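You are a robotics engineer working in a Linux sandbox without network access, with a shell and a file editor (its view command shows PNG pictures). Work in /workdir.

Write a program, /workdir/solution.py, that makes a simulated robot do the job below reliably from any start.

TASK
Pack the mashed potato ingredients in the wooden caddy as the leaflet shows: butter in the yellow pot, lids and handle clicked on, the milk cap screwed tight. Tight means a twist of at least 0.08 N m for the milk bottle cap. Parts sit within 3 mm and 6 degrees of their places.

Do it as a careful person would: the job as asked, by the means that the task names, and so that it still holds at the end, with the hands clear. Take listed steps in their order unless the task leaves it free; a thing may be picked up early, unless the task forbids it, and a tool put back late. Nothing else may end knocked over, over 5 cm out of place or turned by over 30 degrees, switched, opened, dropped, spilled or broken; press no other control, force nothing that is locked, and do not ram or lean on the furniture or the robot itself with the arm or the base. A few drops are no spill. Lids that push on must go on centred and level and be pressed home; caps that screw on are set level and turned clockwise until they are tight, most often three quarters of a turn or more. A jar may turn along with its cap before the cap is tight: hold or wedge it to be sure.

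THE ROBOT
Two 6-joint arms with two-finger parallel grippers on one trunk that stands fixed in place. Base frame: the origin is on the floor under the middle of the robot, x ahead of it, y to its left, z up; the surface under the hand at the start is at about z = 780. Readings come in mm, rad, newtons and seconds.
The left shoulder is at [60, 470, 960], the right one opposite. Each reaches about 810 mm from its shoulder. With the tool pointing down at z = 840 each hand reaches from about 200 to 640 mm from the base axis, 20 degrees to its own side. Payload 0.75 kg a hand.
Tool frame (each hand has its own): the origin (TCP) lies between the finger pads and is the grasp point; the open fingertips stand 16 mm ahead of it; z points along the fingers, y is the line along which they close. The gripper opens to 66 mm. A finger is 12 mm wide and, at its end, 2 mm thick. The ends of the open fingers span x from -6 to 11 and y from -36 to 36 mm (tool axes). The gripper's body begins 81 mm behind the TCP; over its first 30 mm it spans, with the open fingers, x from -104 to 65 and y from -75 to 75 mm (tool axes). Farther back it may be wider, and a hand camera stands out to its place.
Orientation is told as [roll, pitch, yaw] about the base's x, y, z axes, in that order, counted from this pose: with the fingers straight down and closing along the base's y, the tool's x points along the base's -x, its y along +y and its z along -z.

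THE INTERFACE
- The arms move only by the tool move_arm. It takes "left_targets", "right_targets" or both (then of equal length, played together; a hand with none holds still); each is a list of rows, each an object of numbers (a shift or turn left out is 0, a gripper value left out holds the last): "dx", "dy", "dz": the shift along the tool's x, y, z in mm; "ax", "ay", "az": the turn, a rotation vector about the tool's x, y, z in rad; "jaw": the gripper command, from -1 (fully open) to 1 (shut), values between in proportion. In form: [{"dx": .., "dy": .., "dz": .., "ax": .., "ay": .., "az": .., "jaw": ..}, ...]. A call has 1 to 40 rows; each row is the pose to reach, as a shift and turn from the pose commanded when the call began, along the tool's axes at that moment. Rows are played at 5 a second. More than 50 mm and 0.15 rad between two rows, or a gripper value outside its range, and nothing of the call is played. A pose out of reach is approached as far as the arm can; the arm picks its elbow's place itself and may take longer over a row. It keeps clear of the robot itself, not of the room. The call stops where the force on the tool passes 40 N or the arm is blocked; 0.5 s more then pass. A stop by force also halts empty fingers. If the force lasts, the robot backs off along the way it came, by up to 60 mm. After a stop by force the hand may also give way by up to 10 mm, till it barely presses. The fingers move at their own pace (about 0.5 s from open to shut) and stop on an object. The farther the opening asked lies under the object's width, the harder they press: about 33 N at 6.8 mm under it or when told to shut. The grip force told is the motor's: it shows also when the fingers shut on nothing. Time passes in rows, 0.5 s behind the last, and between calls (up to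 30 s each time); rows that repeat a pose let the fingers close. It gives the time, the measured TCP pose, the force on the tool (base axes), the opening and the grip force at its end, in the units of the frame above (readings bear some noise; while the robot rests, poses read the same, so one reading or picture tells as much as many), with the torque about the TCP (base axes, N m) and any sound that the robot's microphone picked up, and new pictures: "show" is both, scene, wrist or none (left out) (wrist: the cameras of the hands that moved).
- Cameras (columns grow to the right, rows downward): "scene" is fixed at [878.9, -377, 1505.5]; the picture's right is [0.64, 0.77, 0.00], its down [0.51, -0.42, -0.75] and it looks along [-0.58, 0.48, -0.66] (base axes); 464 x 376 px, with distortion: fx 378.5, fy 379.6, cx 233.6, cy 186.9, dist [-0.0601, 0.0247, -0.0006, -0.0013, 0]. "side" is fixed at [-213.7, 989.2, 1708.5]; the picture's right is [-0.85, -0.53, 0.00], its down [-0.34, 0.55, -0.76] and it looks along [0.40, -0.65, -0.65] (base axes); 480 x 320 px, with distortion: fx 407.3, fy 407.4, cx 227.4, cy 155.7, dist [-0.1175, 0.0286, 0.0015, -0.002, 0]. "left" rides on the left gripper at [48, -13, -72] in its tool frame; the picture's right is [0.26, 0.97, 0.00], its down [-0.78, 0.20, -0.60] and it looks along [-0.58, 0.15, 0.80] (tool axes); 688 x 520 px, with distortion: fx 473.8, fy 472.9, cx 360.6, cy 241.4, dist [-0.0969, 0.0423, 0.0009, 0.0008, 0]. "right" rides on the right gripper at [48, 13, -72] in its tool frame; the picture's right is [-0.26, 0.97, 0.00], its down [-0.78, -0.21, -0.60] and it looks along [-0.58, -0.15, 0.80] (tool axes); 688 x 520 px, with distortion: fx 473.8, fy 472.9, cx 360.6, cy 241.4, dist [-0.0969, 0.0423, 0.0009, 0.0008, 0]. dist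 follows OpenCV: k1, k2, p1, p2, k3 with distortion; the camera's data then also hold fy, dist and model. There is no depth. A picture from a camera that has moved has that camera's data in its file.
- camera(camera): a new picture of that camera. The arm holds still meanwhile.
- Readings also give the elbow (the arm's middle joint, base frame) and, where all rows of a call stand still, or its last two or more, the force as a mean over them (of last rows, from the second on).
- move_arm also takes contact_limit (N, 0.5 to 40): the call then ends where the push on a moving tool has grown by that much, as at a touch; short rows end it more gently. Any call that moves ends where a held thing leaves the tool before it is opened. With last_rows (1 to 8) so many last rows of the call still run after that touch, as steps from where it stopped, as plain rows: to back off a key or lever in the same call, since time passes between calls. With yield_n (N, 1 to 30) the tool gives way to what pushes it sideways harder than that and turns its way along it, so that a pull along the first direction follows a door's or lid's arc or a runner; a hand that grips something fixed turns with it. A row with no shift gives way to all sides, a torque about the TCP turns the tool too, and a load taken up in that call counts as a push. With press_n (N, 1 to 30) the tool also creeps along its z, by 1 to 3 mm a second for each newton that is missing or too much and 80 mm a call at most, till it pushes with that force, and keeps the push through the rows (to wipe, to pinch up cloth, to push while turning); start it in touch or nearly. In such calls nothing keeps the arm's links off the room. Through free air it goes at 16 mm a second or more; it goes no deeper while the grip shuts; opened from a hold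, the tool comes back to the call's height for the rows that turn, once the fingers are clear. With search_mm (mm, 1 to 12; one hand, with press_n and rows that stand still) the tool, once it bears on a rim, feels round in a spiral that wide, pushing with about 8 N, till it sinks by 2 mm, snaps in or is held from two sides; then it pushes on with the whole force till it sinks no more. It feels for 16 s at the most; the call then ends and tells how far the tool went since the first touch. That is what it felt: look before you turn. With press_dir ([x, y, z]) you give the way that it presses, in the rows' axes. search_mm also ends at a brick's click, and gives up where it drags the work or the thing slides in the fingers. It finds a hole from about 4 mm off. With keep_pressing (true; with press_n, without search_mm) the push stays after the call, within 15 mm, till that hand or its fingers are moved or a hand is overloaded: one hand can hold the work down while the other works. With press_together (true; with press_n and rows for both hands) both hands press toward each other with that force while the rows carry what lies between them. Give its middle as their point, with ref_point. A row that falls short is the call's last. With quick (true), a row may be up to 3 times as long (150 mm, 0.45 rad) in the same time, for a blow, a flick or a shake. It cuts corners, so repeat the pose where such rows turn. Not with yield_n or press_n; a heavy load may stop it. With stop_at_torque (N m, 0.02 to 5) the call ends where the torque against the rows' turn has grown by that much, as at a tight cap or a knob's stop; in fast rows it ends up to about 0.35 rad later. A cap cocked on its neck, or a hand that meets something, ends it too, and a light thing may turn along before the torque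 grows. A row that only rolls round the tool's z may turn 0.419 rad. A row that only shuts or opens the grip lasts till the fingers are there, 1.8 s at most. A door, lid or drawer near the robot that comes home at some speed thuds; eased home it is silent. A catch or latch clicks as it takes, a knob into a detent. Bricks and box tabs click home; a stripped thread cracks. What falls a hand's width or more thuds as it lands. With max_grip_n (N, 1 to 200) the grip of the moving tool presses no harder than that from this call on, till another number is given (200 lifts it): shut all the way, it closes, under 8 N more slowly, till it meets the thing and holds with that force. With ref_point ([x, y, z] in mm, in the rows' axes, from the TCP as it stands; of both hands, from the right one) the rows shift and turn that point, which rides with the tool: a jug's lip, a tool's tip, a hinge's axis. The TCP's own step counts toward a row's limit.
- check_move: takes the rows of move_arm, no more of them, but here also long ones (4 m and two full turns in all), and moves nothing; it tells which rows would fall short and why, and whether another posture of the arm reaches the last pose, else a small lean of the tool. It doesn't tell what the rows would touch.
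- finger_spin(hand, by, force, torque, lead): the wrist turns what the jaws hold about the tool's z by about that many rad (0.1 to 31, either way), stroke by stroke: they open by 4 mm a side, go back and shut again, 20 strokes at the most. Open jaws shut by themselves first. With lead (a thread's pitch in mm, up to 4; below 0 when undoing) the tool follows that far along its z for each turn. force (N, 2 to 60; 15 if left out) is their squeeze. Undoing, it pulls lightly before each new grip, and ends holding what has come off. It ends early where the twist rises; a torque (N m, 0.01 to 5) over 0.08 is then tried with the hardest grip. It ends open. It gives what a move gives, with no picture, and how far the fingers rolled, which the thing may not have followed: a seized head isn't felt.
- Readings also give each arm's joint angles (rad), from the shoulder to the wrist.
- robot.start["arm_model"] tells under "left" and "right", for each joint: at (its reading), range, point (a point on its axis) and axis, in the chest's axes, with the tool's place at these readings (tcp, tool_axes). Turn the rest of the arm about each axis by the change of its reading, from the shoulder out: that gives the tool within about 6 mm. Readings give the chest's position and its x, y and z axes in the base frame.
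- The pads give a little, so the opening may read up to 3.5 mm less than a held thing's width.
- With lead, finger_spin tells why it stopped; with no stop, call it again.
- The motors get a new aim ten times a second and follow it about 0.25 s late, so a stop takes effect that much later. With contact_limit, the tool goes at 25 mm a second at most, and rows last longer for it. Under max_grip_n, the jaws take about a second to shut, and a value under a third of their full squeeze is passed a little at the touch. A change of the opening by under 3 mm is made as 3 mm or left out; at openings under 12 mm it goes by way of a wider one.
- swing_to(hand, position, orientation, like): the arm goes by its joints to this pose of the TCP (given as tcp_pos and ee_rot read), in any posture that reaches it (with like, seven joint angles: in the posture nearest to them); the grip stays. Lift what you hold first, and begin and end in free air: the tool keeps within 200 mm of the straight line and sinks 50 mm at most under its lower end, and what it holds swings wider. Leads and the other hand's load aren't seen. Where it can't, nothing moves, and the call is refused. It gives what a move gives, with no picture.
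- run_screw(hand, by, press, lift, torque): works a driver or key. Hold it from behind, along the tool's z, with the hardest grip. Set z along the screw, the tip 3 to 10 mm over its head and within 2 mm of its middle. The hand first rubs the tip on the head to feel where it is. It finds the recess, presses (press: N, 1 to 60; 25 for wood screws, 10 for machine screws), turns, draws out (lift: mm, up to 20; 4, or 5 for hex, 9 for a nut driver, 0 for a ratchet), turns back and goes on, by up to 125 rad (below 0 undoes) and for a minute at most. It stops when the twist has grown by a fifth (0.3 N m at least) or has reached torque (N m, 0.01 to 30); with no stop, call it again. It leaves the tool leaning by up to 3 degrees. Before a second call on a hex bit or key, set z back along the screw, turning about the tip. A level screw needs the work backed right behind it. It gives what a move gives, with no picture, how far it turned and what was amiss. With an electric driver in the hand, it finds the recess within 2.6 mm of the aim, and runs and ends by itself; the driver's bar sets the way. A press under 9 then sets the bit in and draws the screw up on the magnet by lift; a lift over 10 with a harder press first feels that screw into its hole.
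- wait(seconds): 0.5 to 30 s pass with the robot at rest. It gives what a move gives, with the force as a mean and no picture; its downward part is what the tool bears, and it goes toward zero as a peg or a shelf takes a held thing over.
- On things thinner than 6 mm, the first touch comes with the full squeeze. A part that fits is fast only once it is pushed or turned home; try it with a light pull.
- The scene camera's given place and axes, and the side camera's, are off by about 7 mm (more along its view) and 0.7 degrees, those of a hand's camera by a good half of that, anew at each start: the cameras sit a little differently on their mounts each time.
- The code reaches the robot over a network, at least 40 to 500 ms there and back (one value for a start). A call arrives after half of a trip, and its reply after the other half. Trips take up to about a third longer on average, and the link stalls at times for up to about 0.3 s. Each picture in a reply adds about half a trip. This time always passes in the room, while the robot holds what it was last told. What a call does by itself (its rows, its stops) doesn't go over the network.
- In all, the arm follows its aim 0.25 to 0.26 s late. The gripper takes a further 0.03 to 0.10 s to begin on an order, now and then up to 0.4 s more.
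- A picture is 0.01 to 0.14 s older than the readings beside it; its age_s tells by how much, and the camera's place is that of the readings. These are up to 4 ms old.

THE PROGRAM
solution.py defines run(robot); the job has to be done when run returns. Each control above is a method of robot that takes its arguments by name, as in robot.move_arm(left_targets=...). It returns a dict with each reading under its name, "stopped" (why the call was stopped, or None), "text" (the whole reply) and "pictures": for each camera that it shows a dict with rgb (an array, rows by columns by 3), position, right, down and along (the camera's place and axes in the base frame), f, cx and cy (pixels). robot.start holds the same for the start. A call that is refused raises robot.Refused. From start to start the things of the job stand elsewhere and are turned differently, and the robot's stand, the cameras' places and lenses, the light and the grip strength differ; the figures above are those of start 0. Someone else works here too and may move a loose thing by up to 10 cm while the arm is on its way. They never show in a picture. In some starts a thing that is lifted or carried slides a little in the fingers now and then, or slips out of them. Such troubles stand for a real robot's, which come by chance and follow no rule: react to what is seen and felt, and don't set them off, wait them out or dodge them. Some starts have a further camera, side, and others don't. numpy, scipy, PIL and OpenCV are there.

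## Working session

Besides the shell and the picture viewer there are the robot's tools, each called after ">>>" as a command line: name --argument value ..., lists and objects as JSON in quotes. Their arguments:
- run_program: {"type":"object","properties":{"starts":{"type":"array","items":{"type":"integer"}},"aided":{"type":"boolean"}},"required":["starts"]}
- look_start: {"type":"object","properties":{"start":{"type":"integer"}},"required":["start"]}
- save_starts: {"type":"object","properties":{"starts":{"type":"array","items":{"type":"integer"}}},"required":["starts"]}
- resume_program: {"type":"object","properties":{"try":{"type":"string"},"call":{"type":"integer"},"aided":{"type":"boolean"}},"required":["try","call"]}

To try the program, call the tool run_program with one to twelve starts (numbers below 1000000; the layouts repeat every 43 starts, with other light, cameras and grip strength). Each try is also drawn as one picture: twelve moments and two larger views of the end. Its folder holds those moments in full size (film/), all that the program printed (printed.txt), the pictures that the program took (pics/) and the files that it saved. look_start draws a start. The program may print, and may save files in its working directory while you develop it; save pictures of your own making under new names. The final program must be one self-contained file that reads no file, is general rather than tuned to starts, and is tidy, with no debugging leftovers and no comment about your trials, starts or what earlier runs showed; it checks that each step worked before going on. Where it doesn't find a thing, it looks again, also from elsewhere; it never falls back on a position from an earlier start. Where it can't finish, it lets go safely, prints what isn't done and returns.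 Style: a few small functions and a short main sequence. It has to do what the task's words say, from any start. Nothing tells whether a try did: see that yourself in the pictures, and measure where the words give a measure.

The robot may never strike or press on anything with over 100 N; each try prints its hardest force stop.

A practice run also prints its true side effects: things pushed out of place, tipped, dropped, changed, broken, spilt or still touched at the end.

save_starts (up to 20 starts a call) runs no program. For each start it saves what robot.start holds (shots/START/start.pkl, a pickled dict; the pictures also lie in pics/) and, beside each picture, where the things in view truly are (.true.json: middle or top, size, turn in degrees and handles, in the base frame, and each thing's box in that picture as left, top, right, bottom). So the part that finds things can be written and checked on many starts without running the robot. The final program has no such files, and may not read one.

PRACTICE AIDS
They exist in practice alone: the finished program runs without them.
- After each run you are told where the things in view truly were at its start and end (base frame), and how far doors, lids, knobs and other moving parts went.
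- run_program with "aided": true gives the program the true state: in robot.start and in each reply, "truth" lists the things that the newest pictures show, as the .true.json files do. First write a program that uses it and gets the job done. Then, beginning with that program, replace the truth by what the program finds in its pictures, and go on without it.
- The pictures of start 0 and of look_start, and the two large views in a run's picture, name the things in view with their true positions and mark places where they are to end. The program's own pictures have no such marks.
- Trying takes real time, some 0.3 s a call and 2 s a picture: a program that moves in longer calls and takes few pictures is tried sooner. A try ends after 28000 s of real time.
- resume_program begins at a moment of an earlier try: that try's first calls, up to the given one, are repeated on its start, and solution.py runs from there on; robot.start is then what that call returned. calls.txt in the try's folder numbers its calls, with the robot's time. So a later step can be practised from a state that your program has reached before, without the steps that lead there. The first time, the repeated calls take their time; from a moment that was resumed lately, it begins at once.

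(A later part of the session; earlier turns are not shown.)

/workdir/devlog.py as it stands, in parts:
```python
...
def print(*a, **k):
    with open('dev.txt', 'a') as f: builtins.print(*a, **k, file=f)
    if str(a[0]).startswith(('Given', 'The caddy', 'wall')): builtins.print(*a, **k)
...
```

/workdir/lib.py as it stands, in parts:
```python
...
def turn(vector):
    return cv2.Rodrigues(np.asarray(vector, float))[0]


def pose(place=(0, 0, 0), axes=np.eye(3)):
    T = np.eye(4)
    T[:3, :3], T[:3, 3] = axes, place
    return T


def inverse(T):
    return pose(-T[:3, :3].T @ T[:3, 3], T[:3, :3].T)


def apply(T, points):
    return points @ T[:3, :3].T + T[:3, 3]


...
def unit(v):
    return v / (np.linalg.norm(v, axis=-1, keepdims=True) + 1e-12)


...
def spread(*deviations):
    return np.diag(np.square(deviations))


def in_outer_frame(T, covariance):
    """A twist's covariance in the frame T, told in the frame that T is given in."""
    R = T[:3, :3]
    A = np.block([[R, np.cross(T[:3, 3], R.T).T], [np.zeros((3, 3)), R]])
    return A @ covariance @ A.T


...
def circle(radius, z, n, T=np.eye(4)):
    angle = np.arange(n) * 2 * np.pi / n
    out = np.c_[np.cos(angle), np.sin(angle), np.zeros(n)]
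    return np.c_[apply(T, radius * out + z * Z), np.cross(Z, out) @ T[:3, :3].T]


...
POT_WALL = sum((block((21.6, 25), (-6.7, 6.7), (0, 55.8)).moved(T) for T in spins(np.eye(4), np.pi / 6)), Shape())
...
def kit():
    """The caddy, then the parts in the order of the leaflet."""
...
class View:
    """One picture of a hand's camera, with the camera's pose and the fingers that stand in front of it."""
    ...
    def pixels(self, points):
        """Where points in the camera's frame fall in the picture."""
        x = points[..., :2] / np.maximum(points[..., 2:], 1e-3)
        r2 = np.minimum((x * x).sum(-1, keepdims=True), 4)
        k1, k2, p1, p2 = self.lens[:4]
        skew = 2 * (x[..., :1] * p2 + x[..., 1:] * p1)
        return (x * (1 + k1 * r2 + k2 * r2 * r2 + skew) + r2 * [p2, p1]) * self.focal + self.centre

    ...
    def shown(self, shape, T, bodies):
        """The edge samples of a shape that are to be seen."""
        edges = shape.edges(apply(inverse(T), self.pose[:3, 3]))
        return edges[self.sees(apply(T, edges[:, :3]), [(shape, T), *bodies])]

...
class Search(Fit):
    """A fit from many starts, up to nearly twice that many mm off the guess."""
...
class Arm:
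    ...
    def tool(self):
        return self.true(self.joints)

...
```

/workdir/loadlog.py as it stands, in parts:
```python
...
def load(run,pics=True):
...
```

```bash
cd /workdir && python3 - <<'E'
import cv2,numpy as np
d='runs/065_start1034/pics/'
ims=[cv2.imread(d+n+'_left.png')[::-1,::-1] for n in ('372','383','394','408')]
ims=[np.clip(255*(im/255.)**0.7,0,255).astype(np.uint8) for im in ims]
cv2.imwrite('v/b.png',np.vstack([np.hstack(ims[:2]),np.hstack(ims[2:])]))
E
cat src/h_grip.py; cat t_j.py; cat build.sh final.sh
```

```text
# ---------------------------------------------------------------- choosing a grip

Carry = namedtuple("Carry", "cost arm grip start end")


def reaches(arm, twins, grip, rise, turning=False):
    """Pairs of a cost and one of a part's twin poses at which the arm can hold it by this grip, cheapest first."""
    found = []
    for twin in twins:
        tool = twin @ grip
        q = arm.angles(tool)
        others = [shifted(tool, rise * Z)] + [twin @ pose(axes=turn(spin * Z)) @ grip for spin in (0.5, -0.5) * turning]
        room = arm.room(q) > 0 and min(arm.room(q), *(arm.room(arm.angles(T)) for T in others))
        if room > 0:
            found.append((2 * (1 + tool[2, 2]) + 0.1 * q[3] ** 2 + 0.04 * q[5] ** 2 + 10 * max(0.35 - room, 0) ** 2, twin))
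    return sorted(found, key=first)


def crowding(arm, part, T, grip, gap, bodies):
    """A cost for how near the hand comes to other things when it takes or leaves the part at T."""
    tool, gap = T @ grip, round(min(gap, OPEN))
    tools = [tool, tool @ pose(-20 * Z), tool @ pose(-45 * Z), shifted(tool, 20 * Z)]
    blades = np.vstack([apply(T, finger_dots(gap)) for T in tools])
    if (blades[:, 2] - ground(blades, 3)).min() < -0.5:
        return np.inf
    q = arm.angles(tool)
    hand = np.vstack([apply(T, PALM_DOTS) for T in tools] + [apply(arm.forearm(q), FOREARM_DOTS)])
    free = min(clearance(blades[blades[:, 2] > ground(blades) + 7], bodies, 7), arm.leeway(q, gap) / 2,
               clearance(hand, bodies + [(part.shape, T)], 20) / 2 - 2)
    failures = sum(strides(tool, failed, 20, 0.2) < 1 for failed in part.failed_grips)
    return 1.5 / free - 1.5 / 7 + failures if free > 0.5 else np.inf


def stance(bench, arm, part, start, end):
    """The cheapest way for an arm to carry a part between two poses; to stand one up, it may take it nearer the foot."""
    bodies = bench.obstacles(part, part.seat if part.kind == "cube" else None)
    giver = arm.other.bodies if arm.other.held else []
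    options, best = [], Carry(np.inf, arm, None, start, end)
    starts = [(strain, spins(start @ lean, part.spin_steps[0])) for strain, lean in part.leans]
    shares = (0, 0.3, 0.6) if isinstance(part, Round) and start[2, 2] < 0.3 and not part.seated(end) else [0]
    grips = [(cost + 2 * share, pose(-share * part.hold * Z) @ grip) for cost, grip in part.grips() for share in shares]
    for (cost, grip), (strain, twins) in product(grips, starts):
        picks = reaches(arm, twins, grip, 25)
        drops = picks and reaches(arm, spins(end, part.spin_steps[1]), grip, part.depth + 15, part.kind == "cap")
        if drops:
            options.append((cost + strain + picks[0][0] + drops[0][0], cost + strain, grip, picks, drops))
    for _, cost, grip, picks, drops in takewhile(lambda option: option[0] < best.cost, sorted(options, key=first)):
        pick = cheapest(picks, lambda T: crowding(arm, part, T, grip, part.width + 14, bodies + giver))
        if cost + pick[0] + drops[0][0] < best.cost:
            drop = cheapest(drops, lambda T: crowding(arm, part, T, grip, part.width + part.opening, bodies))
            best = min(best, Carry(cost + pick[0] + drop[0], arm, grip, pick[1], drop[1]), key=first)
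    return best


def best_stance(bench, part, start, end):
    return min((stance(bench, arm, part, start, end) for arm in bench.arms if not arm.held), key=first)


def stretch(bench, *poses):
    """How far beyond its easy reach the better placed arm has to go for all these poses."""
    return max(min(max(np.linalg.norm((T - arm.base)[:2, 3]) for T in poses) for arm in bench.arms) - 560, 0)


def stations(bench, part, start, end, lying=False):
    """Free places on the board where a part can be put down on its way between two poses, the handiest first."""
    axes = [turn(spin * Z) for spin in (np.arange(4) * np.pi / 4 if part.kind == "divider" else [0])]
    if lying:
        axes = [turn(heading * Z) @ turn(-np.pi / 2 * Y) for heading in (0.7, -0.7)]
    bodies, found = bench.obstacles(part), []
    for x, y, R in product(range(-102, 160, 20), range(-400, 401, 25), axes):
        dots = apply(pose([x, y, 0], R), part.dots)
        if (ground(dots) == 0).all() and clearance(dots * [1, 1, 0] + 20 * Z, bodies, 19) > 13:
            found.append(pose([x, y, lying * part.width / 2], R))
    way = lambda A, B: np.hypot(stretch(bench, A, B), np.linalg.norm((A - B)[:2, 3]) / 6) ** 2
    return sorted(found, key=lambda T: way(start, T) + way(T, end))


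def plan(bench, part):
    """The next carry: straight to the part's place if that is handy, else to a station; tells which of the two."""
    direct = best_stance(bench, part, part.pose, part.goal)
    if direct.cost < 2.5 or part.kind == "handle":
        return direct, True
    relays = [(direct.cost - 1, direct, True)]
    for k, station in enumerate(stations(bench, part, part.pose, part.goal)[:60]):
        carry = best_stance(bench, part, part.pose, station)
        if carry.cost < min(relays, key=first)[0]:
            relays.append((carry.cost + best_stance(bench, part, station, part.goal).cost, carry, False))
        if min(relays, key=first)[0] < 1.5 + k / 10:
            break
    if min(relays, key=first)[0] == np.inf and part.pose[2, 2] < 0.3:
        turns = [best_stance(bench, part, part.pose, T) for T in stations(bench, part, part.pose, part.goal, True)[:12]]
        relays += [(carry.cost, carry, False) for carry in turns]
    return min(relays, key=first)[1:]


WALL = 2400


def run(robot):
    robot = dev_start(robot); bench = Bench(robot)
    named = {part.name: part for part in bench.parts}
    try:
        get_ready(bench)
        for part in (named['yellow pot'], named['butter']):
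            save(robot, bench, part.name)
            pack(bench, part)
        print("The caddy has its butter.")
    except Trouble as t:
        print("Given up", t)
    finally:
        finish(bench)
        dev_end(robot, bench)
#!/bin/bash
cd /workdir
if [ -n "$1" ]; then cat src/*.py devlog.py "$@" > solution.py; else cat src/*.py > solution.py; fi
cat src/*.py > lib.py
python3 -m py_compile solution.py && wc -l solution.py
#!/bin/bash
# builds the final solution.py (no dev lines) and lists names that are used only once
cd /workdir
cat src/*.py | grep -v '# dev$' > ${1:-solution.py}
python3 - ${1:-solution.py} <<'PY'
import ast,sys,re,collections,builtins
src=open(sys.argv[1]).read(); t=ast.parse(src)
load=collections.Counter(); store=set()
for n in ast.walk(t):
    if isinstance(n,ast.Name): (load.update([n.id]) if isinstance(n.ctx,ast.Load) else store.add(n.id))
    elif isinstance(n,ast.Attribute): (load.update([n.attr]) if isinstance(n.ctx,ast.Load) else store.add(n.attr))
    elif isinstance(n,(ast.FunctionDef,ast.ClassDef)): store.add(n.name)
    elif isinstance(n,ast.alias): store.add(n.asname or n.name)
    elif isinstance(n,ast.arg): store.add(n.arg)
    elif isinstance(n,ast.ExceptHandler) and n.name: store.add(n.name)
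print('unused',sorted(s for s in store if not load[s] and not s.startswith('_')))
print('undefined',sorted({n.id for n in ast.walk(t) if isinstance(n,ast.Name)}-store-set(dir(builtins))))
L=src.split('\n'); print(len(L),'lines, longest',max(map(len,L)))
F=sorted(((n.end_lineno-n.lineno+1,n.name) for n in ast.walk(t) if isinstance(n,ast.FunctionDef)),reverse=True); print(len(F),F[:5])
PY
```

View /workdir/v/b.png

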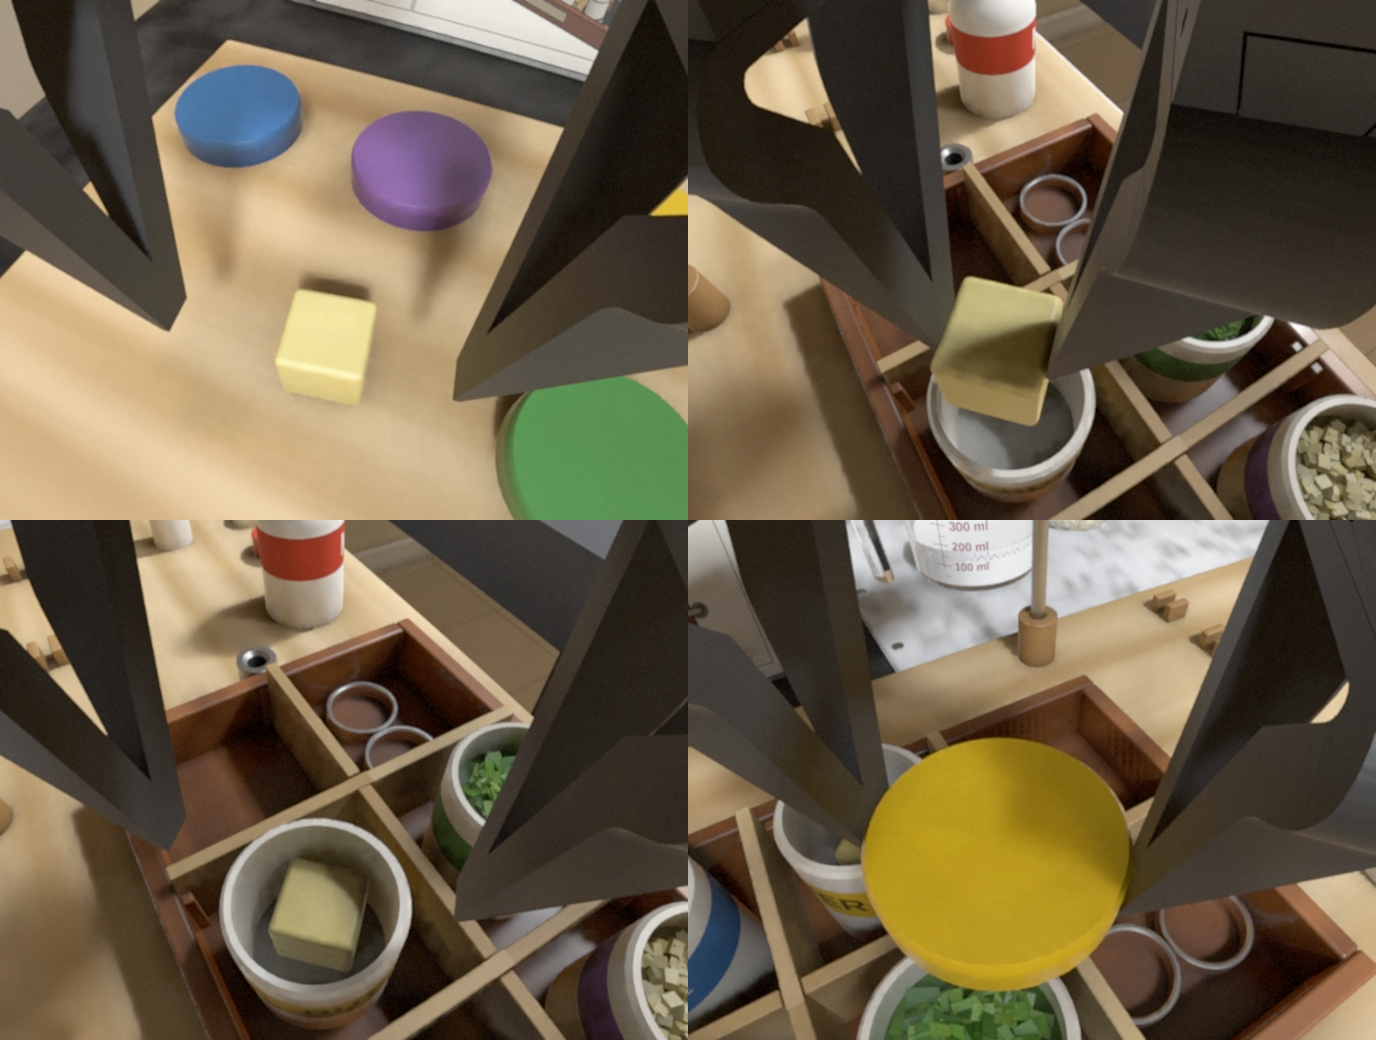

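```bash
cd /workdir; for f in bf.py bh.py bs.py bb.py; do echo "== $f"; cat $f; done; cat runs/065_start1034/pics/383_left.json; ls runs/064_start11 | head -20; grep -v '^ *$' runs/064_start11/dev.txt | tail -30
```

```text
== bf.py
"""bf.py: refit the held and the resting butter with other models; errors against the truth (tool frame)"""
from dv import *
import sys
from multiprocessing import Pool
K={p.name:p for p in kit()}
def rounded(half,r):
    c=half-r
    rods=sum((turned([(r,-c),(r,c)],[],pose(12.5*Z,np.roll(np.eye(3),k,0))@pose(at)) for k in range(3) for at in corners((-c,c),(-c,c),[0])),Shape())
    return Shape([Solid(np.vstack([s.corners for s in rods.solids]))],cones=rods.cones)
def sharp(h): return box((-h,h),(-h,h),(12.5-h,12.5+h))
M={'now':sharp(12.2),'s11.9':sharp(11.9),'s11.6':sharp(11.6),'r1.5':rounded(12.5,1.5),'r2':rounded(12.5,2),'r2.5':rounded(12.5,2.5),'r3':rounded(12.5,3),'12/2':rounded(12,2),'12.2/2':rounded(12.2,2)}
def one(d):
    out,_=pickle.load(open(d+'/views.pkl','rb')); L=loadlog.load(d)
    k=[i for i,o in enumerate(out) if o['held']=='butter' and any(n=='yellow pot' for n,T in o['items'])][-1]; o=out[k]
    def view(o):
        p=L[o['call']][2]['pictures'][o['hand']]; p['rgb']=loadlog.rgb(p); v=View(p,o['mount'],o['gap']); v.pose=o['pose']; return v
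    v=view(o); t0={t['name']:t for t in L[o['call']][2]['truth']}
    P=[T for n,T in o['items'] if n=='yellow pot'][-1]
    tool=o['pose']@inverse(o['mount']); y=unit(tool[:3,1]*[1,1,0]); x=np.cross(y,-Z); R=np.array([x,y,Z])
    rel=np.array(t0['butter cube']['centre'])-t0['butter pot']['centre']
    res={}
    for n,s in M.items():
        doubt=in_outer_frame(inverse(o['grasp'])@pose(PAD),spread(1.5,.5,2,.015,.04,.012))
        f=Search(s,tool@o['grasp'],doubt,[v],[],6); B=f.pose
        res[n]=[*(R@(apply(B,12.5*Z)-apply(P,28*Z)-rel)),np.degrees(B[:3,2]@x),f.quality,f.count]
    return res
if __name__=='__main__':
    D=sorted(sum((glob.glob(f'/workdir/runs/{r}_start*') for r in sys.argv[1:]),[]))
    with Pool(4) as p: Rs=p.map(one,D)
    for n in M:
        a=np.array([r[n] for r in Rs]); print(n.ljust(7),'mean',a.mean(0).round(2),'sd',a.std(0).round(2),'min q %.2f n %d'%tuple(a.min(0)[4:]))
== bh.py
from bf import *
def data(d):
    out,_=pickle.load(open(d+'/views.pkl','rb')); L=loadlog.load(d)
    k=[i for i,o in enumerate(out) if o['held']=='butter' and any(n=='yellow pot' for n,T in o['items'])][-1]; o=out[k]
    p=L[o['call']][2]['pictures'][o['hand']]; p['rgb']=loadlog.rgb(p); v=View(p,o['mount'],o['gap']); v.pose=o['pose']
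    t={t['name']:t for t in L[out[k+1]['call']][2]['truth']}
    tool=o['pose']@inverse(o['mount']); y=unit(tool[:3,1]*[1,1,0]); x=np.cross(y,-Z); R=np.array([x,y])
    return o,v,tool,R,R@(np.array(t['butter cube']['centre'])-t['butter pot']['centre']),[T for n,T in o['items'] if n=='butter'][-1]
D=[data(d) for d in sorted(sum((glob.glob(f'/workdir/runs/{r}_start*') for r in sys.argv[1:]),[]))]
for n,s in [('12.3/1.5',rounded(12.3,1.5)),('12.35/2',rounded(12.35,2))]:
  for pitch in (.04,.012,.006,.002):
    e=[];q=[]
    for o,v,tool,R,landed,B0 in D:
        f=Search(s,tool@o['grasp'],in_outer_frame(inverse(o['grasp'])@pose(PAD),spread(1.5,.5,2,.015,pitch,.012)),[v],[],6); B=f.pose
        e.append(landed-R@(apply(B,12.5*Z)-apply(B0,12.5*Z))-1.3*np.degrees(R@(B0[:3,2]-B[:3,2]))); q.append(f.quality)
    e=np.array(e); r=np.hypot(*e.T)
    print(n.ljust(9),pitch,'mean',e.mean(0).round(1),'sd',e.std(0).round(1),'rms %.1f'%np.sqrt((r**2).mean()),'>3:',(r>3).sum(),'of',len(r),'q %.2f min %.2f'%(np.mean(q),min(q)))
== bs.py
"""butter landing statistics from dev runs"""
import glob,re,sys,numpy as np
num=lambda l:np.array(re.search(r'\[(.*?)\]',l).group(1).split(),float)
for f in sorted(sum((glob.glob(f'runs/{r}_start*/dev.txt') for r in sys.argv[1:]),[])):
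    L=open(f).read().split('\n')
    k=[i for i,l in enumerate(L) if 'buttered' in l]
    if not k: continue
    k=k[0]
    try:
        b,p=num(L[k+1]),num(L[k+2]); head=[l for l in L[:k] if l.startswith('butter ')][-1]
        at=[l for l in L[:k] if l.strip().startswith('at ')][-1]; held=[l for l in L[:k] if 'held butter' in l][-1]
    except Exception as e: print(f,e); continue
    print(f[5:-8].ljust(15),'off %.1f'%np.hypot(*(b-p)[:2]),np.round((b-p)[:2],1),re.search(r'tilt \d+',head).group(0),at.strip()[:45],'|',held.strip()[12:])
== bb.py
"""bb.py runs: butter errors in the levelled tool frame: perception, placing, landing"""
from dv import *
import sys
rows=[]
for d in sorted(sum((glob.glob(f'/workdir/runs/{r}_start*') for r in sys.argv[1:]),[])):
    try:
        out,_=pickle.load(open(d+'/views.pkl','rb')); L=loadlog.load(d,False)
        k=[i for i,o in enumerate(out) if o['held']=='butter' and any(n=='yellow pot' for n,T in o['items'])][-1]; o=out[k]
        tr=lambda o:{t['name']:t for t in L[o['call']][2]['truth']}
        t0,t1=tr(o),tr(out[k+1])
        B=[T for n,T in o['items'] if n=='butter'][-1]; P=[T for n,T in o['items'] if n=='yellow pot'][-1]
        tool=o['pose']@inverse(o['mount']); y=unit(tool[:3,1]*[1,1,0]); x=np.cross(y,-Z); R=np.array([x,y,Z])
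        rel=lambda t:np.array(t['butter cube']['centre'])-t['butter pot']['centre']
        est=apply(B,12.5*Z)-apply(P,28*Z); guess=apply(tool@o['grasp'],12.5*Z)
        cen=apply(inverse(tool),apply(B,12.5*Z))
        tilt=np.degrees(np.arcsin(tool[2,0]))
        row=[*(R@(est-rel(t0))),*(R@(apply(B,12.5*Z)-guess))[[0,2]],np.degrees(B[:3,2]@x),t0['butter cube']['tilt'],tilt,*(R@rel(t1))[:2]]
        rows.append(row); print(d[14:].ljust(14),'fit-true %5.1f %5.1f %5.1f | fit-guess %5.1f %5.1f | lean %5.1f true %4.1f | tool %5.0f | landed %5.1f %5.1f'%tuple(row))
    except Exception as e: print(d,repr(e))
rows=np.array(rows); print('mean',rows.mean(0).round(1)); print('sd  ',rows.std(0).round(1))
print(np.corrcoef(rows.T)[-2].round(2))
{"position": [427.2, 135.4, 981.6], "right": [0.8474, -0.5294, 0.0408], "down": [-0.4645, -0.7018, 0.5401], "along": [-0.2573, -0.4767, -0.8406], "f": 473.8, "cx": 360.6, "cy": 241.4, "fy": 472.9, "dist": [-0.0969, 0.0423, 0.0009, 0.0008, 0], "model": "radial", "age_s": 0.091}calls.txt
ck_butter_83.pkl
ck_yellow_pot_64.pkl
dev.txt
film
film.png
log.pkl
pics
printed.txt
solution.py
views.pkl
    seek pepper 0.60 [63.8 -436.2 1.0 91.2]
    seek salt 0.65 [47.4 -167.4 1.3 0.3]
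    seek pepper top 0.67 [-53.5 -445.8 -11.3 0.1]
    seek salt top 0.60 [38.9 -522.6 -11.7 0.1]
    spot yellow pot q0.87 n188 [0.8 0.1 -0.5 -0.2 0.0 0.0]
    grip [-1.1 0.1 -1.4 -0.1 -0.4 0.0] F [-0.1 -0.9 -0.6] gap 65.9 
yellow pot left True cost 0.10 tilt 10 t241 call 70
    track caddy q0.84 n101 [-0.2 -0.4 -0.1 -0.1 -0.1 0.0]
    held yellow pot q0.82 n157 [-0.1 -0.2 0.2 0.0 0.3 -0.0]
    at 46 [-1.4 -0.4 45.9 0.2 0.2 0.0] F [-2.8 4.6 -2.3] gap 48.6 
    at 2 [0.4 0.5 1.7 0.1 -0.1 -0.0] F [1.2 -1.6 -1.6] gap 48.6 
    track caddy q0.87 n92 [0.5 -0.5 -0.1 -0.1 0.0 -0.0]
    spot yellow pot q0.83 n150 [-0.5 0.1 0.5 -0.0 0.0 0.1]
    off yellow pot [-0.1 0.5 0.5]
    TRUE yellow pot [-105.0 280.0 6.0 62.0] tilt 0
    spot butter q0.84 n57 [0.3 0.7 -0.4 -0.1 0.1 1.6]
    grip [-0.2 0.6 -0.5 -0.2 0.1 -0.1] F [0.4 -0.3 -0.6] gap 39.0 
butter left True cost 0.12 tilt 10 t286 call 91
    track caddy q0.78 n104 [0.0 0.3 0.6 0.1 0.1 0.1]
    held butter q0.80 n43 [-0.0 -0.3 0.1 0.5 0.8 0.1]
    spot yellow pot q0.87 n96 [0.2 -0.3 0.1 -0.0 -0.0 0.0]
    at 46 [0.2 0.5 46.5 0.0 -0.0 0.0] F [1.7 -1.7 0.6] gap 24.0 
    at 17 [-0.1 -0.6 17.0 0.0 0.3 0.0] F [-1.6 2.2 -1.1] gap 24.0 
    track caddy q0.94 n61 [0.2 -0.2 -0.5 -0.1 0.0 -0.0]
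    buttered True
    TRUE butter [-105.0 278.0 22.0 47.0] tilt 0
    TRUE yellow pot [-105.0 280.0 6.0 62.0] tilt 0
    spot yellow pot q0.83 n152 [-0.3 -0.1 0.6 -0.1 -0.0 0.1]
The caddy has its butter.
wall 638 waited 301 cpu 79 MB 304 calls 104
```

```bash
cd /workdir && cat src/c_view.py; sed -n 1,204p src/e_find.py | head -120
```

```text
# ---------------------------------------------------------------- pictures

WOOD = np.array([0.16, -0.33, 5.1])
COLOURS = {  # log(red / green), log(blue / green) and log(green), less those of the board: middle and spread
    "green": ((-0.72, -0.36, -0.3), (0.22, 0.16, 0.8)), "blue": ((-0.66, 0.74, -0.5), (0.2, 0.2, 0.8)),
    "purple": ((0.2, 0.86, -0.8), (0.13, 0.2, 0.8)), "yellow": ((0.05, -1.15, 0), (0.12, 0.42, 0.8)),
    "red": ((0.88, 0.02, -1), (0.22, 0.16, 0.8)), "white": ((-0.12, 0.25, 0.15), (0.08, 0.14, 0.5)),
    "dark": ((-0.1, 0.25, -1.1), (0.1, 0.14, 0.4)), "butter": ((-0.1, -0.13, 0.3), (0.055, 0.13, 0.3)),
    "steel": ((-0.14, 0.3, -0.4), (0.09, 0.14, 0.8)), "wood": ((0, -0.04, -0.1), (0.12, 0.17, 0.8)),
    "shaded butter": ((-0.05, -0.18, -0.5), (0.1, 0.14, 1)),
}


class View:
    """One picture of a hand's camera, with the camera's pose and the fingers that stand in front of it."""

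    def __init__(self, picture, mount, gap):
        self.rgb = picture["rgb"]
        self.size = np.array(self.rgb.shape[1::-1])
        self.focal = np.array([picture["f"], picture.get("fy", picture["f"])])
        self.centre = np.array([picture["cx"], picture["cy"]])
        self.lens = np.array(picture.get("dist", np.zeros(5)))
        self.pose, self.mount, self.gap = np.eye(4), mount, gap
        self.fingers = finger_shape(gap)
        self.covers, self.wood, self.mask, self.maps = [], WOOD, 1, {}
        logs = np.log(cv2.GaussianBlur(self.rgb.astype(np.float32), (0, 0), 0.7) + 30)
        grey = logs.mean(2, keepdims=True)
        self.layers = np.dstack([0.6 * grey, 2 * (logs - grey)])
        logs = np.log(cv2.pyrDown(self.rgb.astype(np.float32)) + 8)
        self.tints = np.dstack([logs[..., ::2] - logs[..., 1:2], logs[..., 1]])

    def pixels(self, points):
        """Where points in the camera's frame fall in the picture."""
        x = points[..., :2] / np.maximum(points[..., 2:], 1e-3)
        r2 = np.minimum((x * x).sum(-1, keepdims=True), 4)
        k1, k2, p1, p2 = self.lens[:4]
        skew = 2 * (x[..., :1] * p2 + x[..., 1:] * p1)
        return (x * (1 + k1 * r2 + k2 * r2 * r2 + skew) + r2 * [p2, p1]) * self.focal + self.centre

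    def frames(self, points):
        uv = self.pixels(points)
        return (points[..., 2] > 15) & ((uv > 4) & (uv < self.size - 5)).all(-1)

    def sees(self, points, bodies):
        """Which points lie in the picture, hidden neither by the fingers nor by the (shape, pose) pairs."""
        seen = self.frames(apply(inverse(self.pose), points))
        for shape, T, grown in [(self.fingers, self.pose @ inverse(self.mount), 0.7)] + [(*b, -0.4) for b in bodies]:
            back = inverse(T)
            seen[seen] = ~shape.hides(apply(back, self.pose[:3, 3]), apply(back, points[seen]), grown)
        return seen

    def shown(self, shape, T, bodies):
        """The edge samples of a shape that are to be seen."""
        edges = shape.edges(apply(inverse(T), self.pose[:3, 3]))
        return edges[self.sees(apply(T, edges[:, :3]), [(shape, T), *bodies])]

    def cells(self, points):
        """Rows and columns, in the maps of half size, of points in the camera's frame."""
        uv = np.clip(self.pixels(points) / 2 + 0.5, 0, self.size / 2 - 1).astype(int)
        return uv[..., 1], uv[..., 0]

    def sample(self, layer, points):
        return layer[self.cells(points)] * self.frames(points)

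    def clear(self, bodies=()):
        """A map of half size: 0 where the fingers or the (shape, pose) pairs are, else 1."""
        mask = np.ones(self.tints.shape[:2], np.uint8)
        for shape, T in [(self.fingers, self.pose @ inverse(self.mount)), *bodies]:
            for solid in shape.solids:
                points = apply(inverse(self.pose) @ T, solid.dots(15) if shape is self.fingers else solid.corners)
                points = points[points[:, 2] > np.maximum(np.hypot(*points[:, :2].T) / 2, 5)]
                if len(points) > 2:
                    cv2.fillConvexPoly(mask, cv2.convexHull((self.pixels(points) / 2).astype(np.int32)), 0)
        return cv2.erode(mask, np.ones((3, 3), np.uint8))

    @cached_property
    def edge_maps(self):
        """Maps of half size that tell, for eight directions, whether an edge that runs that way is near."""
        dx, dy = (cv2.Sobel(self.layers, -1, k, 1 - k, scale=0.25) for k in (1, 0))
        whole, maps = np.linalg.norm(np.dstack([dx, dy]), axis=2), []
        for angle in np.arange(8) * np.pi / 8:
            slope = np.linalg.norm(dy * np.float32(np.cos(angle)) - dx * np.float32(np.sin(angle)), axis=2)
            strong = np.clip(slope / 0.06 - 0.25, 0, 1) * (slope > 0.9 * whole)
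            maps.append(cv2.pyrDown(cv2.dilate(cv2.blur(strong, (2, 2)), np.ones((5, 5), np.uint8))))
        return np.array(maps)

    def evidence(self, colour, points, tangents):
        """How much the picture has of a colour, or of an "edge" along the tangents, at points; and which it shows."""
        cells = self.cells(points)
        seen = self.frames(points) * self.mask[cells]
        if colour == "edge":
            along = tangents[..., :2] * points[..., 2:] - points[..., :2] * tangents[..., 2:]
            ways = np.round(np.arctan2(along[..., 1], along[..., 0]) * 8 / np.pi).astype(int) % 8
            return self.edge_maps[(ways, *cells)], seen
        return self.likeness(colour)[cells], seen

    def likeness(self, colour):
        """A map of half size that tells, from 0 to 1, where the picture has that colour."""
        if colour not in self.maps:
            middle, width = COLOURS[colour]
            self.maps[colour] = np.exp(-0.5 * (((self.tints - self.wood - middle) / width) ** 2).sum(2))
        return self.maps[colour]

    def balance(self, bodies):
        """Takes the board's colour as the measure for all others, if enough of it shows."""
        spots = corners(range(-105, 170, 15), [y for y in range(-410, 411, 15) if abs(y) > 140], [0])
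        spots = spots[self.sees(spots, bodies)]
        tints = self.tints[self.cells(apply(inverse(self.pose), spots))]
        tints = tints[(np.abs(tints - WOOD) < (0.2, 0.22, 0.7)).all(1)]
        if len(tints) > 40:
            self.wood = np.median(tints, axis=0)

    def outline(self, T, edges):
        """Pixels and normals of edge samples whose frame is T, seen from the camera."""
        points = apply(T, edges[:, :3])
        uv = self.pixels(points)
        along = unit(self.pixels(points + 0.1 * edges[:, 3:] @ T[:3, :3].T) - uv)
        return uv, along[:, ::-1] * [1, -1]

    def steps(self, uv, normals, reach):
        """The five strongest steps of colour along each normal: their offsets and strengths."""
        offsets = np.arange(-reach - 2, reach + 3)
        profile = 0
        for aside in range(-2, 3):
            at = (uv[:, None] + offsets[:, None] * normals[:, None] + aside * normals[:, None, ::-1] * [1, -1])
            profile += cv2.remap(self.layers, at.astype(np.float32), None, cv2.INTER_LINEAR,
                                 borderMode=cv2.BORDER_REPLICATE) / 5
        slope = np.linalg.norm(profile[:, 2:] - profile[:, :-2], axis=2)
        a, b, c = slope[:, :-2], slope[:, 1:-1], slope[:, 2:]
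        peaks = np.where((b >= a) & (b > c), b, 0)
        exact = offsets[2:-2] + np.clip(0.5 * (a - c) / np.minimum(a - 2 * b + c, -1e-6), -0.5, 0.5)
        best = np.argsort(-peaks, axis=1)[:, :5]
        return np.take_along_axis(exact, best, 1), np.take_along_axis(peaks, best, 1)


class Match:
    """The edges of a shape that one view shows, with the steps of colour near them."""

    def __init__(self, view, shape, T, bodies, width, hidden=True):
        edges = view.shown(shape, T, bodies) if hidden else np.vstack(shape.lines)
        edges = edges[view.frames(apply(inverse(view.pose) @ T, edges[:, :3]))]
        self.view, self.points = view, edges[:, :3]
        if len(edges):
            self.uv, self.normals = view.outline(inverse(view.pose) @ T, edges)
            self.offsets, self.strengths = view.steps(self.uv, self.normals, int(2 + 1.8 * width))

    def misses(self, T):
        """The Jacobian for a twist in the shape's frame, and the ways (pixels) to the steps with their weights."""
        own = inverse(self.view.pose) @ T
        points = apply(own, self.points)
        uv = self.view.pixels(points)
        gradient = np.stack([((self.view.pixels(points + 0.01 * axis) - uv) * self.normals).sum(1) * 100
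                             for axis in own[:3, :3].T], axis=1)
        misses = self.offsets - ((uv - self.uv) * self.normals).sum(1, keepdims=True)
        return np.c_[gradient, np.cross(self.points, gradient)], misses, np.minimum(self.strengths / 0.1, 1) ** 2


def descend(J, misses, weights, twists, middle, prior, width):
    """One step of a robust fit from each twist: the new twists, the old ones' merits and what the edges tell."""
    misses = misses - (twists @ J.T)[..., None]
    merits = weights * np.exp(-0.5 * (misses / width) ** 2)
    misses, merits = np.take_along_axis(misses, merits.argmax(2)[..., None], 2)[..., 0], merits.max(2)
    weighted = J.T * (merits / (width ** 2 + 2 * misses ** 2))[:, None]
    pull = weighted @ misses[..., None] + prior @ (middle - twists)[..., None]
    return twists + np.linalg.solve(weighted @ J + prior, pull)[..., 0], merits.mean(1), weighted @ J


class Fit:
    """The pose near a guess at which a shape's edges best lie on those of the views; widths are in pixels."""

    def __init__(self, shape, guess, doubt, views, bodies=(), widths=(4, 2, 1), start=None, hidden=True, tries=0):
        self.pose, prior = guess if start is None else start, np.linalg.inv(doubt)
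        self.count, self.quality, self.knowledge = 0, 0.0, np.zeros((6, 6))
        for k, width in enumerate(widths):
            matches = [Match(view, shape, self.pose, list(bodies) + view.covers, width, hidden) for view in views]
            matches = [match for match in matches if len(match.points)]
            if not matches:
                break
            rows = list(map(np.concatenate, zip(*(match.misses(self.pose) for match in matches))))
            twists, narrowing = np.zeros((1, 6)), [width] * 4
            if tries and k == 0:
                twists = np.random.default_rng(0).multivariate_normal(twists[0], doubt, tries)
                narrowing = np.geomspace(max(width / 3, 2), widths[-1], 8)
            for near in narrowing:
                twists, merits, told = descend(*rows, twists, to_twist(inverse(self.pose) @ guess), prior, near)
            best = np.argmax(merits - 0.003 * ((twists @ prior) * twists).sum(1))
            self.pose = self.pose @ from_twist(twists[best])
            self.count, self.quality, self.knowledge = len(rows[0]), merits[best], told[best]


class Search(Fit):
    """A fit from many starts, up to nearly twice that many mm off the guess."""

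    def __init__(self, shape, guess, doubt, views, bodies, reach=6):
        scale = views[0].focal[0] / np.linalg.norm((guess - views[0].pose)[:3, 3])
        widths = np.maximum(scale * np.array([reach, 1.5, 0.9, 0.55]), 1)
        super().__init__(shape, guess, doubt, views, bodies, widths, tries=3 * reach ** 2)
        self.found = self.quality > 0.5 and self.count > 15


# ---------------------------------------------------------------- finding the caddy

def climb(scores, start, doubt, rounds=7, tries=150, seed=0):
    """The pose near start that scores best, by sampling ever more narrowly from a Gaussian."""
    random, root = np.random.default_rng(seed), np.linalg.cholesky(doubt)
    middle, width = np.zeros(6), np.full(6, 1.3)
    for _ in range(rounds):
        draws = middle + width * random.normal(size=(tries, 6))
        costs = 0.002 * (draws ** 2).sum(1) - scores(start @ np.array([from_twist(root @ z) for z in draws]))
        elite = draws[np.argsort(costs)[:tries // 8]]
        middle, width = elite.mean(0), 0.7 * elite.std(0) + 0.3 * width
    return start @ from_twist(root @ middle)


def caddy_scores(view, poses):
    """How well each pose of the caddy puts red-brown inside its outline and pale wood around it."""
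    clear = view.clear()
    red = (np.clip(view.tints[..., 0], 0.2, 0.6) - 0.4) * 5 * clear
    pale = np.clip(-6 * view.tints[..., 1], 0, 1) * np.maximum(-red, 0) - np.maximum(red, 0)
    inner = np.vstack(frame((-76, 76), (-113, 113), WALL_TOP, 10) + frame((-45, 45), (-80, 80), WALL_TOP, 16))[:, :3]
    outer = np.vstack(frame((-86, 86), (-123, 123), 0, 10) + frame((-84, 84), (-121, 121), WALL_TOP, 10))[:, :3]
    body, scores = block((-81, 81), (-118, 118), (-1, WALL_TOP + 1)), []
    for T in inverse(view.pose) @ poses:
        around = outer[~body.hides(inverse(T)[:3, 3], outer)]
        scores.append(view.sample(red, apply(T, inner)).mean() + view.sample(pale, apply(T, around)).mean())
    return np.array(scores) / 2


def fit_mount(arm, views):
    """Finds how the camera sits on the hand from the fingers in its pictures."""
    for view in views:
        view.pose = arm.mount
    shape, doubt = finger_shape(views[0].gap), in_outer_frame(arm.mount, spread(3, 3, 5, 0.004, 0.004, 0.004))
    starts = [pose(arm.mount[:3, :3] @ by) for by in corners((-5, 0, 5), (-5, 0, 5), (-9, 0, 9))]
    fits = [Fit(shape, np.eye(4), doubt, views, (), (30, 4, 2, 1, 1), T, hidden=False, tries=300) for T in starts]
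    best = max(fits, key=lambda fit: fit.quality)
    arm.mount = inverse(best.pose) @ arm.mount
    for view in views:
        view.mount, view.pose = arm.mount, arm.tool @ arm.mount
    print('mount', arm.hand, '%.2f' % best.quality, fmt(arm.mount[:3, 3]))  # dev
    return best.quality > 0.6


def locate(arm, view, bodies, tries=1):
    """Corrects the view's pose by the edges of the caddy and board, and lets the arm learn from it."""
    doubt = arm.camera_doubt()
    fits = [Fit(SCENE, np.eye(4), doubt, [view], bodies, (3, 2, 1))]
    if np.trace(in_outer_frame(inverse(pose(view.pose[:3, 3] + 300 * view.pose[:3, 2])), doubt)[:3, :3]) > 12:
        for seed in range(tries):
            start = climb(partial(caddy_scores, view), np.eye(4), doubt, seed=seed)
            fits.append(Fit(SCENE, np.eye(4), doubt, [view], bodies, (10, 8, 6, 4, 3, 2, 1, 1), start))
    fit = max(fits, key=lambda fit: fit.quality)
    view.quality = fit.quality, fit.count, [round(f.quality, 2) for f in fits]  # dev
    if fit.quality < 0.56 or fit.count < 40:
        return False
    view.pose = inverse(fit.pose) @ view.pose
    arm.learn(view.pose, fit.knowledge)
    return True


def search_caddy(view, reach=1.0, lids=()):
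    """The caddy's rough pose in the frame of the view's pose, sought over that share of the table, also by its lids."""
    def scores(poses):
        own, total = inverse(view.pose) @ poses, caddy_scores(view, poses)
        for lid, point in product(lids, circle(20, 12, 3)[:, :3]):
            place = apply(lid.seat.place @ lid.place, point)
            total = total + view.sample(view.likeness(lid.colour), own[:, :3, :3] @ place + own[:, :3, 3]) / 12
        return total

    spots = product(np.arange(-208 * reach, 209 * reach, 16), np.arange(-256 * reach, 257 * reach, 16), (-0.2, 0, 0.2))
    poses = np.array([pose([x, y, 0], turn(yaw * Z)) for x, y, yaw in spots])
    return climb(scores, poses[scores(poses).argmax()], spread(8, 8, 3, 1e-4, 1e-4, 0.1), 4, 80)


def camera_pose(arm, target, distance, heading, dip):
    """The tool's pose at which the camera looks at target from that far, along a heading and so far below level."""
    along = turn(heading * Z) @ turn(dip * Y) @ X
    right = turn(heading * Z) @ Y
    camera = pose(target - distance * along, np.array([right, np.cross(along, right), along]).T)
    return camera @ pose(axes=turn(-0.13 * X)) @ inverse(arm.mount)


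# ---------------------------------------------------------------- finding the parts

def marks(part):
    """Samples of a round part that faces the camera with its x: rows of point, normal and tangent, by colour."""
    found = {"edge": []}
    for r0, z0, r1, z1, colour in part.paint:
        angles = np.arange(0, 6, np.pi / 3) if z0 == z1 else np.linspace(-0.9, 0.9, 4)
        for (r, z), angle in product(((r0, z0), (r1, z1)), angles):
            out = turn(angle * Z) @ X
            found.setdefault(colour, []).append([r * out + z * Z, unit((z1 - z0) * out + (r0 - r1) * Z), 0 * Z])
    for (r, z), angle in product(part.rims, np.arange(0, 6, np.pi / 6)):
        out, end = turn(angle * Z) @ X, float(z > part.height - 1) - float(z < 3)
        found["edge"].append([r * out + z * Z, out + end * Z, np.cross(Z, out)])
    radius, top = part.profile[1]
    for z, side in product(np.arange(6, top, 10), (1, -1)):
        found["edge"].append([[0, side * radius, z], X, Z])
    return {colour: np.array(rows, float) for colour, rows in found.items()}


def part_scores(part, views, poses):
    """How well the colours and edges in the views bear out each pose of a round part, from 0 to 1."""
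    samples = marks(part)
    sums = {colour: np.zeros((2, len(poses))) for colour in samples}
    for view in views:
        own = (inverse(view.pose) @ poses).astype(np.float32)
        chosen = view.frames(own[:, :3, 3] + own[:, :3, 2] * part.height / 2)
        feet, axes = own[chosen, :3, 3], own[chosen, :3, 2]
        across = unit(np.cross(feet, axes))
        R = np.stack([np.cross(across, axes), across, axes], axis=1)
        for colour, rows in samples.items():
            points, normals, tangents = (rows[:, k].astype(np.float32) @ R for k in range(3))
            points += feet[:, None]
            facing = (unit(points) * normals).sum(-1) < (0.25 * (colour == "edge") - 0.1)
            values, seen = view.evidence(colour, points, tangents)
            sums[colour][:, chosen] += (values * seen * facing).sum(1), (seen * facing).sum(1)
    means = [total / (count + 0.3 * len(samples[colour])) for colour, (total, count) in sums.items()]
```

```bash
cd /workdir && cat > bq.py <<'E'
from lib import *
import json
K={p.name:p for p in kit()}; pot,cube=K['yellow pot'],K['butter']
nom=pose([48,-13,-72],Rotation.from_matrix(np.array([[.26,.97,0],[-.78,.2,-.6],[-.58,.15,.8]]).T).as_matrix())
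def view(n,gap):
    f='runs/065_start1034/pics/%s_left'%n; p=json.load(open(f+'.json')); p['rgb']=cv2.imread(f+'.png')[...,::-1].copy()
    v=View(p,nom,gap); v.pose=pose(p['position'],Rotation.from_matrix(np.array([p[k] for k in('right','down','along')]).T).as_matrix()); return v
def ray(v,u,w,d): return apply(v.pose,d*np.array([*((np.array([u,w])-v.centre)/v.focal),1]))
out=[]
for n,gap,P,C in (('383',24,(363,111,141),(375,191,104)),('394',66,(371,136,123),(369,134,132))):
    v=view(n,gap); tool=v.pose@inverse(nom); y=unit(tool[:3,1]*[1,1,0]); x=np.cross(y,-Z); R=np.array([x,y,Z])
    # caddy gives the true vertical
    p=Search(pot.shape,pose(ray(v,*P)-55.8*Z),in_outer_frame(pose(50*Z),spread(4,4,4,.06,.06,.01)),[v],[],8)
    body=[(POT_WALL,p.pose)] if n=='394' else []
    yaw=np.arctan2(x[1],x[0])
    c=max((Search(cube.detail,pose(ray(v,*C)-25*Z,turn((yaw+s)*Z)),in_outer_frame(pose(20*Z),spread(3,3,4,.1,.1,.1)),[v],body,6) for s in (-.1,0,.1)),key=lambda f:f.quality)
    print(n,'tool tilt',np.degrees(np.arcsin(tool[2,0])).round(1),'pot q%.2f n%d'%(p.quality,p.count),'axis',np.degrees(R@p.pose[:3,2])[:2].round(1),'cube q%.2f n%d'%(c.quality,c.count),'axis',np.degrees(R@c.pose[:3,2])[:2].round(1),
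      'cube-pot',(R@p.pose[:3,:3].T@(c.pose-p.pose)[:3,3]).round(1) if 0 else (R@(c.pose-p.pose)[:3,3]).round(1),'cube centre in tool',apply(inverse(tool)@c.pose,12.5*Z).round(1))
    im=cv2.resize(np.clip(255*(v.rgb[...,::-1]/255.)**.7,0,255).astype(np.uint8),None,fx=3,fy=3,interpolation=cv2.INTER_CUBIC)
    for s,T in((pot.shape,p.pose),(cube.detail,c.pose)):
        for u in v.pixels(apply(inverse(v.pose)@T,v.shown(s,T,[])[:,:3])): cv2.circle(im,tuple((3*u+1).astype(int)),2,(0,0,255),-1)
    out.append(im[:780,760:1460][::-1,::-1])
cv2.imwrite('v/b.png',np.hstack(out))
E
python3 bq.py; python3 bs.py 064; python3 bb.py 064
```

```text
383 tool tilt 4.5 pot q0.74 n160 axis [ 1.  -0.9] cube q0.84 n56 axis [-5.3 -4.1] cube-pot [ 1.4  1.6 70.3] cube centre in tool [-3.7  4.6 31. ]
394 tool tilt 2.1 pot q0.87 n174 axis [ 0.9 -1.2] cube q0.85 n64 axis [-1.4 -2.3] cube-pot [-3.5 -0.4 20.1] cube centre in tool [-6.9  2.9 63.3]
064_start106    off 2.0 [0. 2.] tilt 25 at 19 [0.3 0.1 18.0 0.2 0.1 -0.0] F [-1.5 0.9 | q0.89 n48 [0.1 -1.0 0.7 -0.7 -0.5 0.6]
064_start11     off 2.0 [ 0. -2.] tilt 10 at 17 [-0.1 -0.6 17.0 0.0 0.3 0.0] F [-1.6 2. | q0.80 n43 [-0.0 -0.3 0.1 0.5 0.8 0.1]
064_start112    off 3.2 [3. 1.] tilt 15 at 17 [-0.3 0.4 17.5 0.1 0.1 0.0] F [-1.1 1.2 | q0.89 n45 [0.1 0.1 0.4 1.2 0.9 0.1]
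064_start123    off 1.0 [0. 1.] tilt 0 at 19 [-0.5 0.2 17.6 0.2 0.2 -0.0] F [0.7 -1. | q0.89 n44 [-0.1 0.1 -0.1 0.7 -0.1 -0.0]
064_start141    off 1.4 [ 1. -1.] tilt 0 at 16 [0.3 -0.1 16.8 0.1 -0.1 -0.0] F [2.4 -2 | q0.96 n44 [-0.0 -0.2 0.1 0.6 -0.2 -0.0]
064_start166    off 1.0 [-1.  0.] tilt 0 at 17 [-0.3 0.3 18.6 0.2 -0.1 0.0] F [-2.0 2. | q0.91 n42 [0.0 0.2 0.2 0.8 -0.3 0.1]
064_start186    off 2.2 [ 1. -2.] tilt 10 at 19 [0.1 0.4 20.2 0.1 0.1 0.0] F [1.8 -2.3  | q0.90 n43 [0.1 -0.5 -0.2 0.8 0.5 0.1]
064_start47     off 2.2 [ 2. -1.] tilt 25 at 17 [0.3 -0.0 18.2 -0.0 -0.1 0.0] F [1.7 -1 | q0.85 n49 [0.4 -1.4 -0.1 -0.6 -0.2 0.2]
064_start53     off 1.0 [0. 1.] tilt 10 at 17 [0.6 0.1 16.6 -0.0 -0.1 -0.0] F [4.2 -5 | q0.89 n43 [0.4 -0.3 0.5 0.5 -0.1 0.3]
064_start60     off 1.4 [-1.  1.] tilt 25 at 19 [0.2 0.1 20.1 0.0 -0.1 0.0] F [-0.6 2.2 | q0.89 n48 [0.6 -1.2 -0.3 -0.3 0.0 0.2]
064_start61     off 2.2 [ 1. -2.] tilt 15 at 19 [0.4 -0.7 19.1 -0.2 -0.1 0.0] F [4.3 -3 | q0.87 n45 [0.3 -0.2 0.1 0.6 -0.2 0.2]
064_start62     off 1.0 [-1.  0.] tilt 25 at 17 [0.2 -0.5 19.1 -0.1 -0.2 -0.0] F [3.5 - | q0.92 n46 [0.7 -0.7 -0.1 -0.3 -0.5 0.1]
064_start106   fit-true  -0.7   0.1  -0.9 | fit-guess  -0.8   0.7 | lean   1.0 true  0.0 | tool   -25 | landed   1.9   0.5
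064_start11    fit-true  -0.0   0.2  -1.0 | fit-guess  -0.3   0.1 | lean  -0.6 true  1.0 | tool   -10 | landed  -1.4  -1.4
064_start112   fit-true   0.3  -0.6  -0.7 | fit-guess  -0.3   0.4 | lean  -2.1 true  1.0 | tool   -15 | landed  -1.4   2.8
064_start123   fit-true  -0.7  -0.9  -1.5 | fit-guess  -0.0  -0.1 | lean  -0.7 true  0.0 | tool    -0 | landed   1.0   0.0
064_start141   fit-true  -0.1  -0.1  -1.3 | fit-guess  -0.3   0.1 | lean  -0.6 true  0.0 | tool    -0 | landed  -1.0   1.0
064_start166   fit-true  -0.1  -0.0  -0.1 | fit-guess  -0.0   0.2 | lean  -0.8 true  1.0 | tool     0 | landed   0.0  -1.0
064_start186   fit-true   0.6  -0.1  -0.7 | fit-guess  -0.7  -0.2 | lean  -1.3 true  1.0 | tool   -10 | landed  -2.2  -0.1
064_start47    fit-true  -0.3  -0.5  -0.8 | fit-guess  -1.3  -0.1 | lean  -0.1 true  1.0 | tool   -25 | landed  -1.9   1.2
064_start53    fit-true  -0.4  -0.3  -0.3 | fit-guess  -0.5   0.5 | lean  -0.5 true  1.0 | tool   -10 | landed   0.7   0.7
064_start60    fit-true  -0.5  -0.2  -0.6 | fit-guess  -1.2  -0.3 | lean  -0.0 true  1.0 | tool   -25 | landed   1.4   0.0
064_start61    fit-true  -0.2  -0.2  -0.8 | fit-guess  -0.5   0.1 | lean  -0.5 true  1.0 | tool   -15 | landed  -2.1  -0.7
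064_start62    fit-true  -0.7  -0.2  -1.2 | fit-guess  -0.9  -0.1 | lean   0.1 true  1.0 | tool   -24 | landed   0.7  -0.7
mean [ -0.2  -0.2  -0.8  -0.6   0.1  -0.5   0.8 -13.2  -0.4   0.2]
sd   [0.4 0.3 0.4 0.4 0.3 0.7 0.4 9.5 1.4 1.1]
[-0.79  0.01 -0.02 -0.1   0.29  0.58 -0.41 -0.19  1.   -0.09]
```

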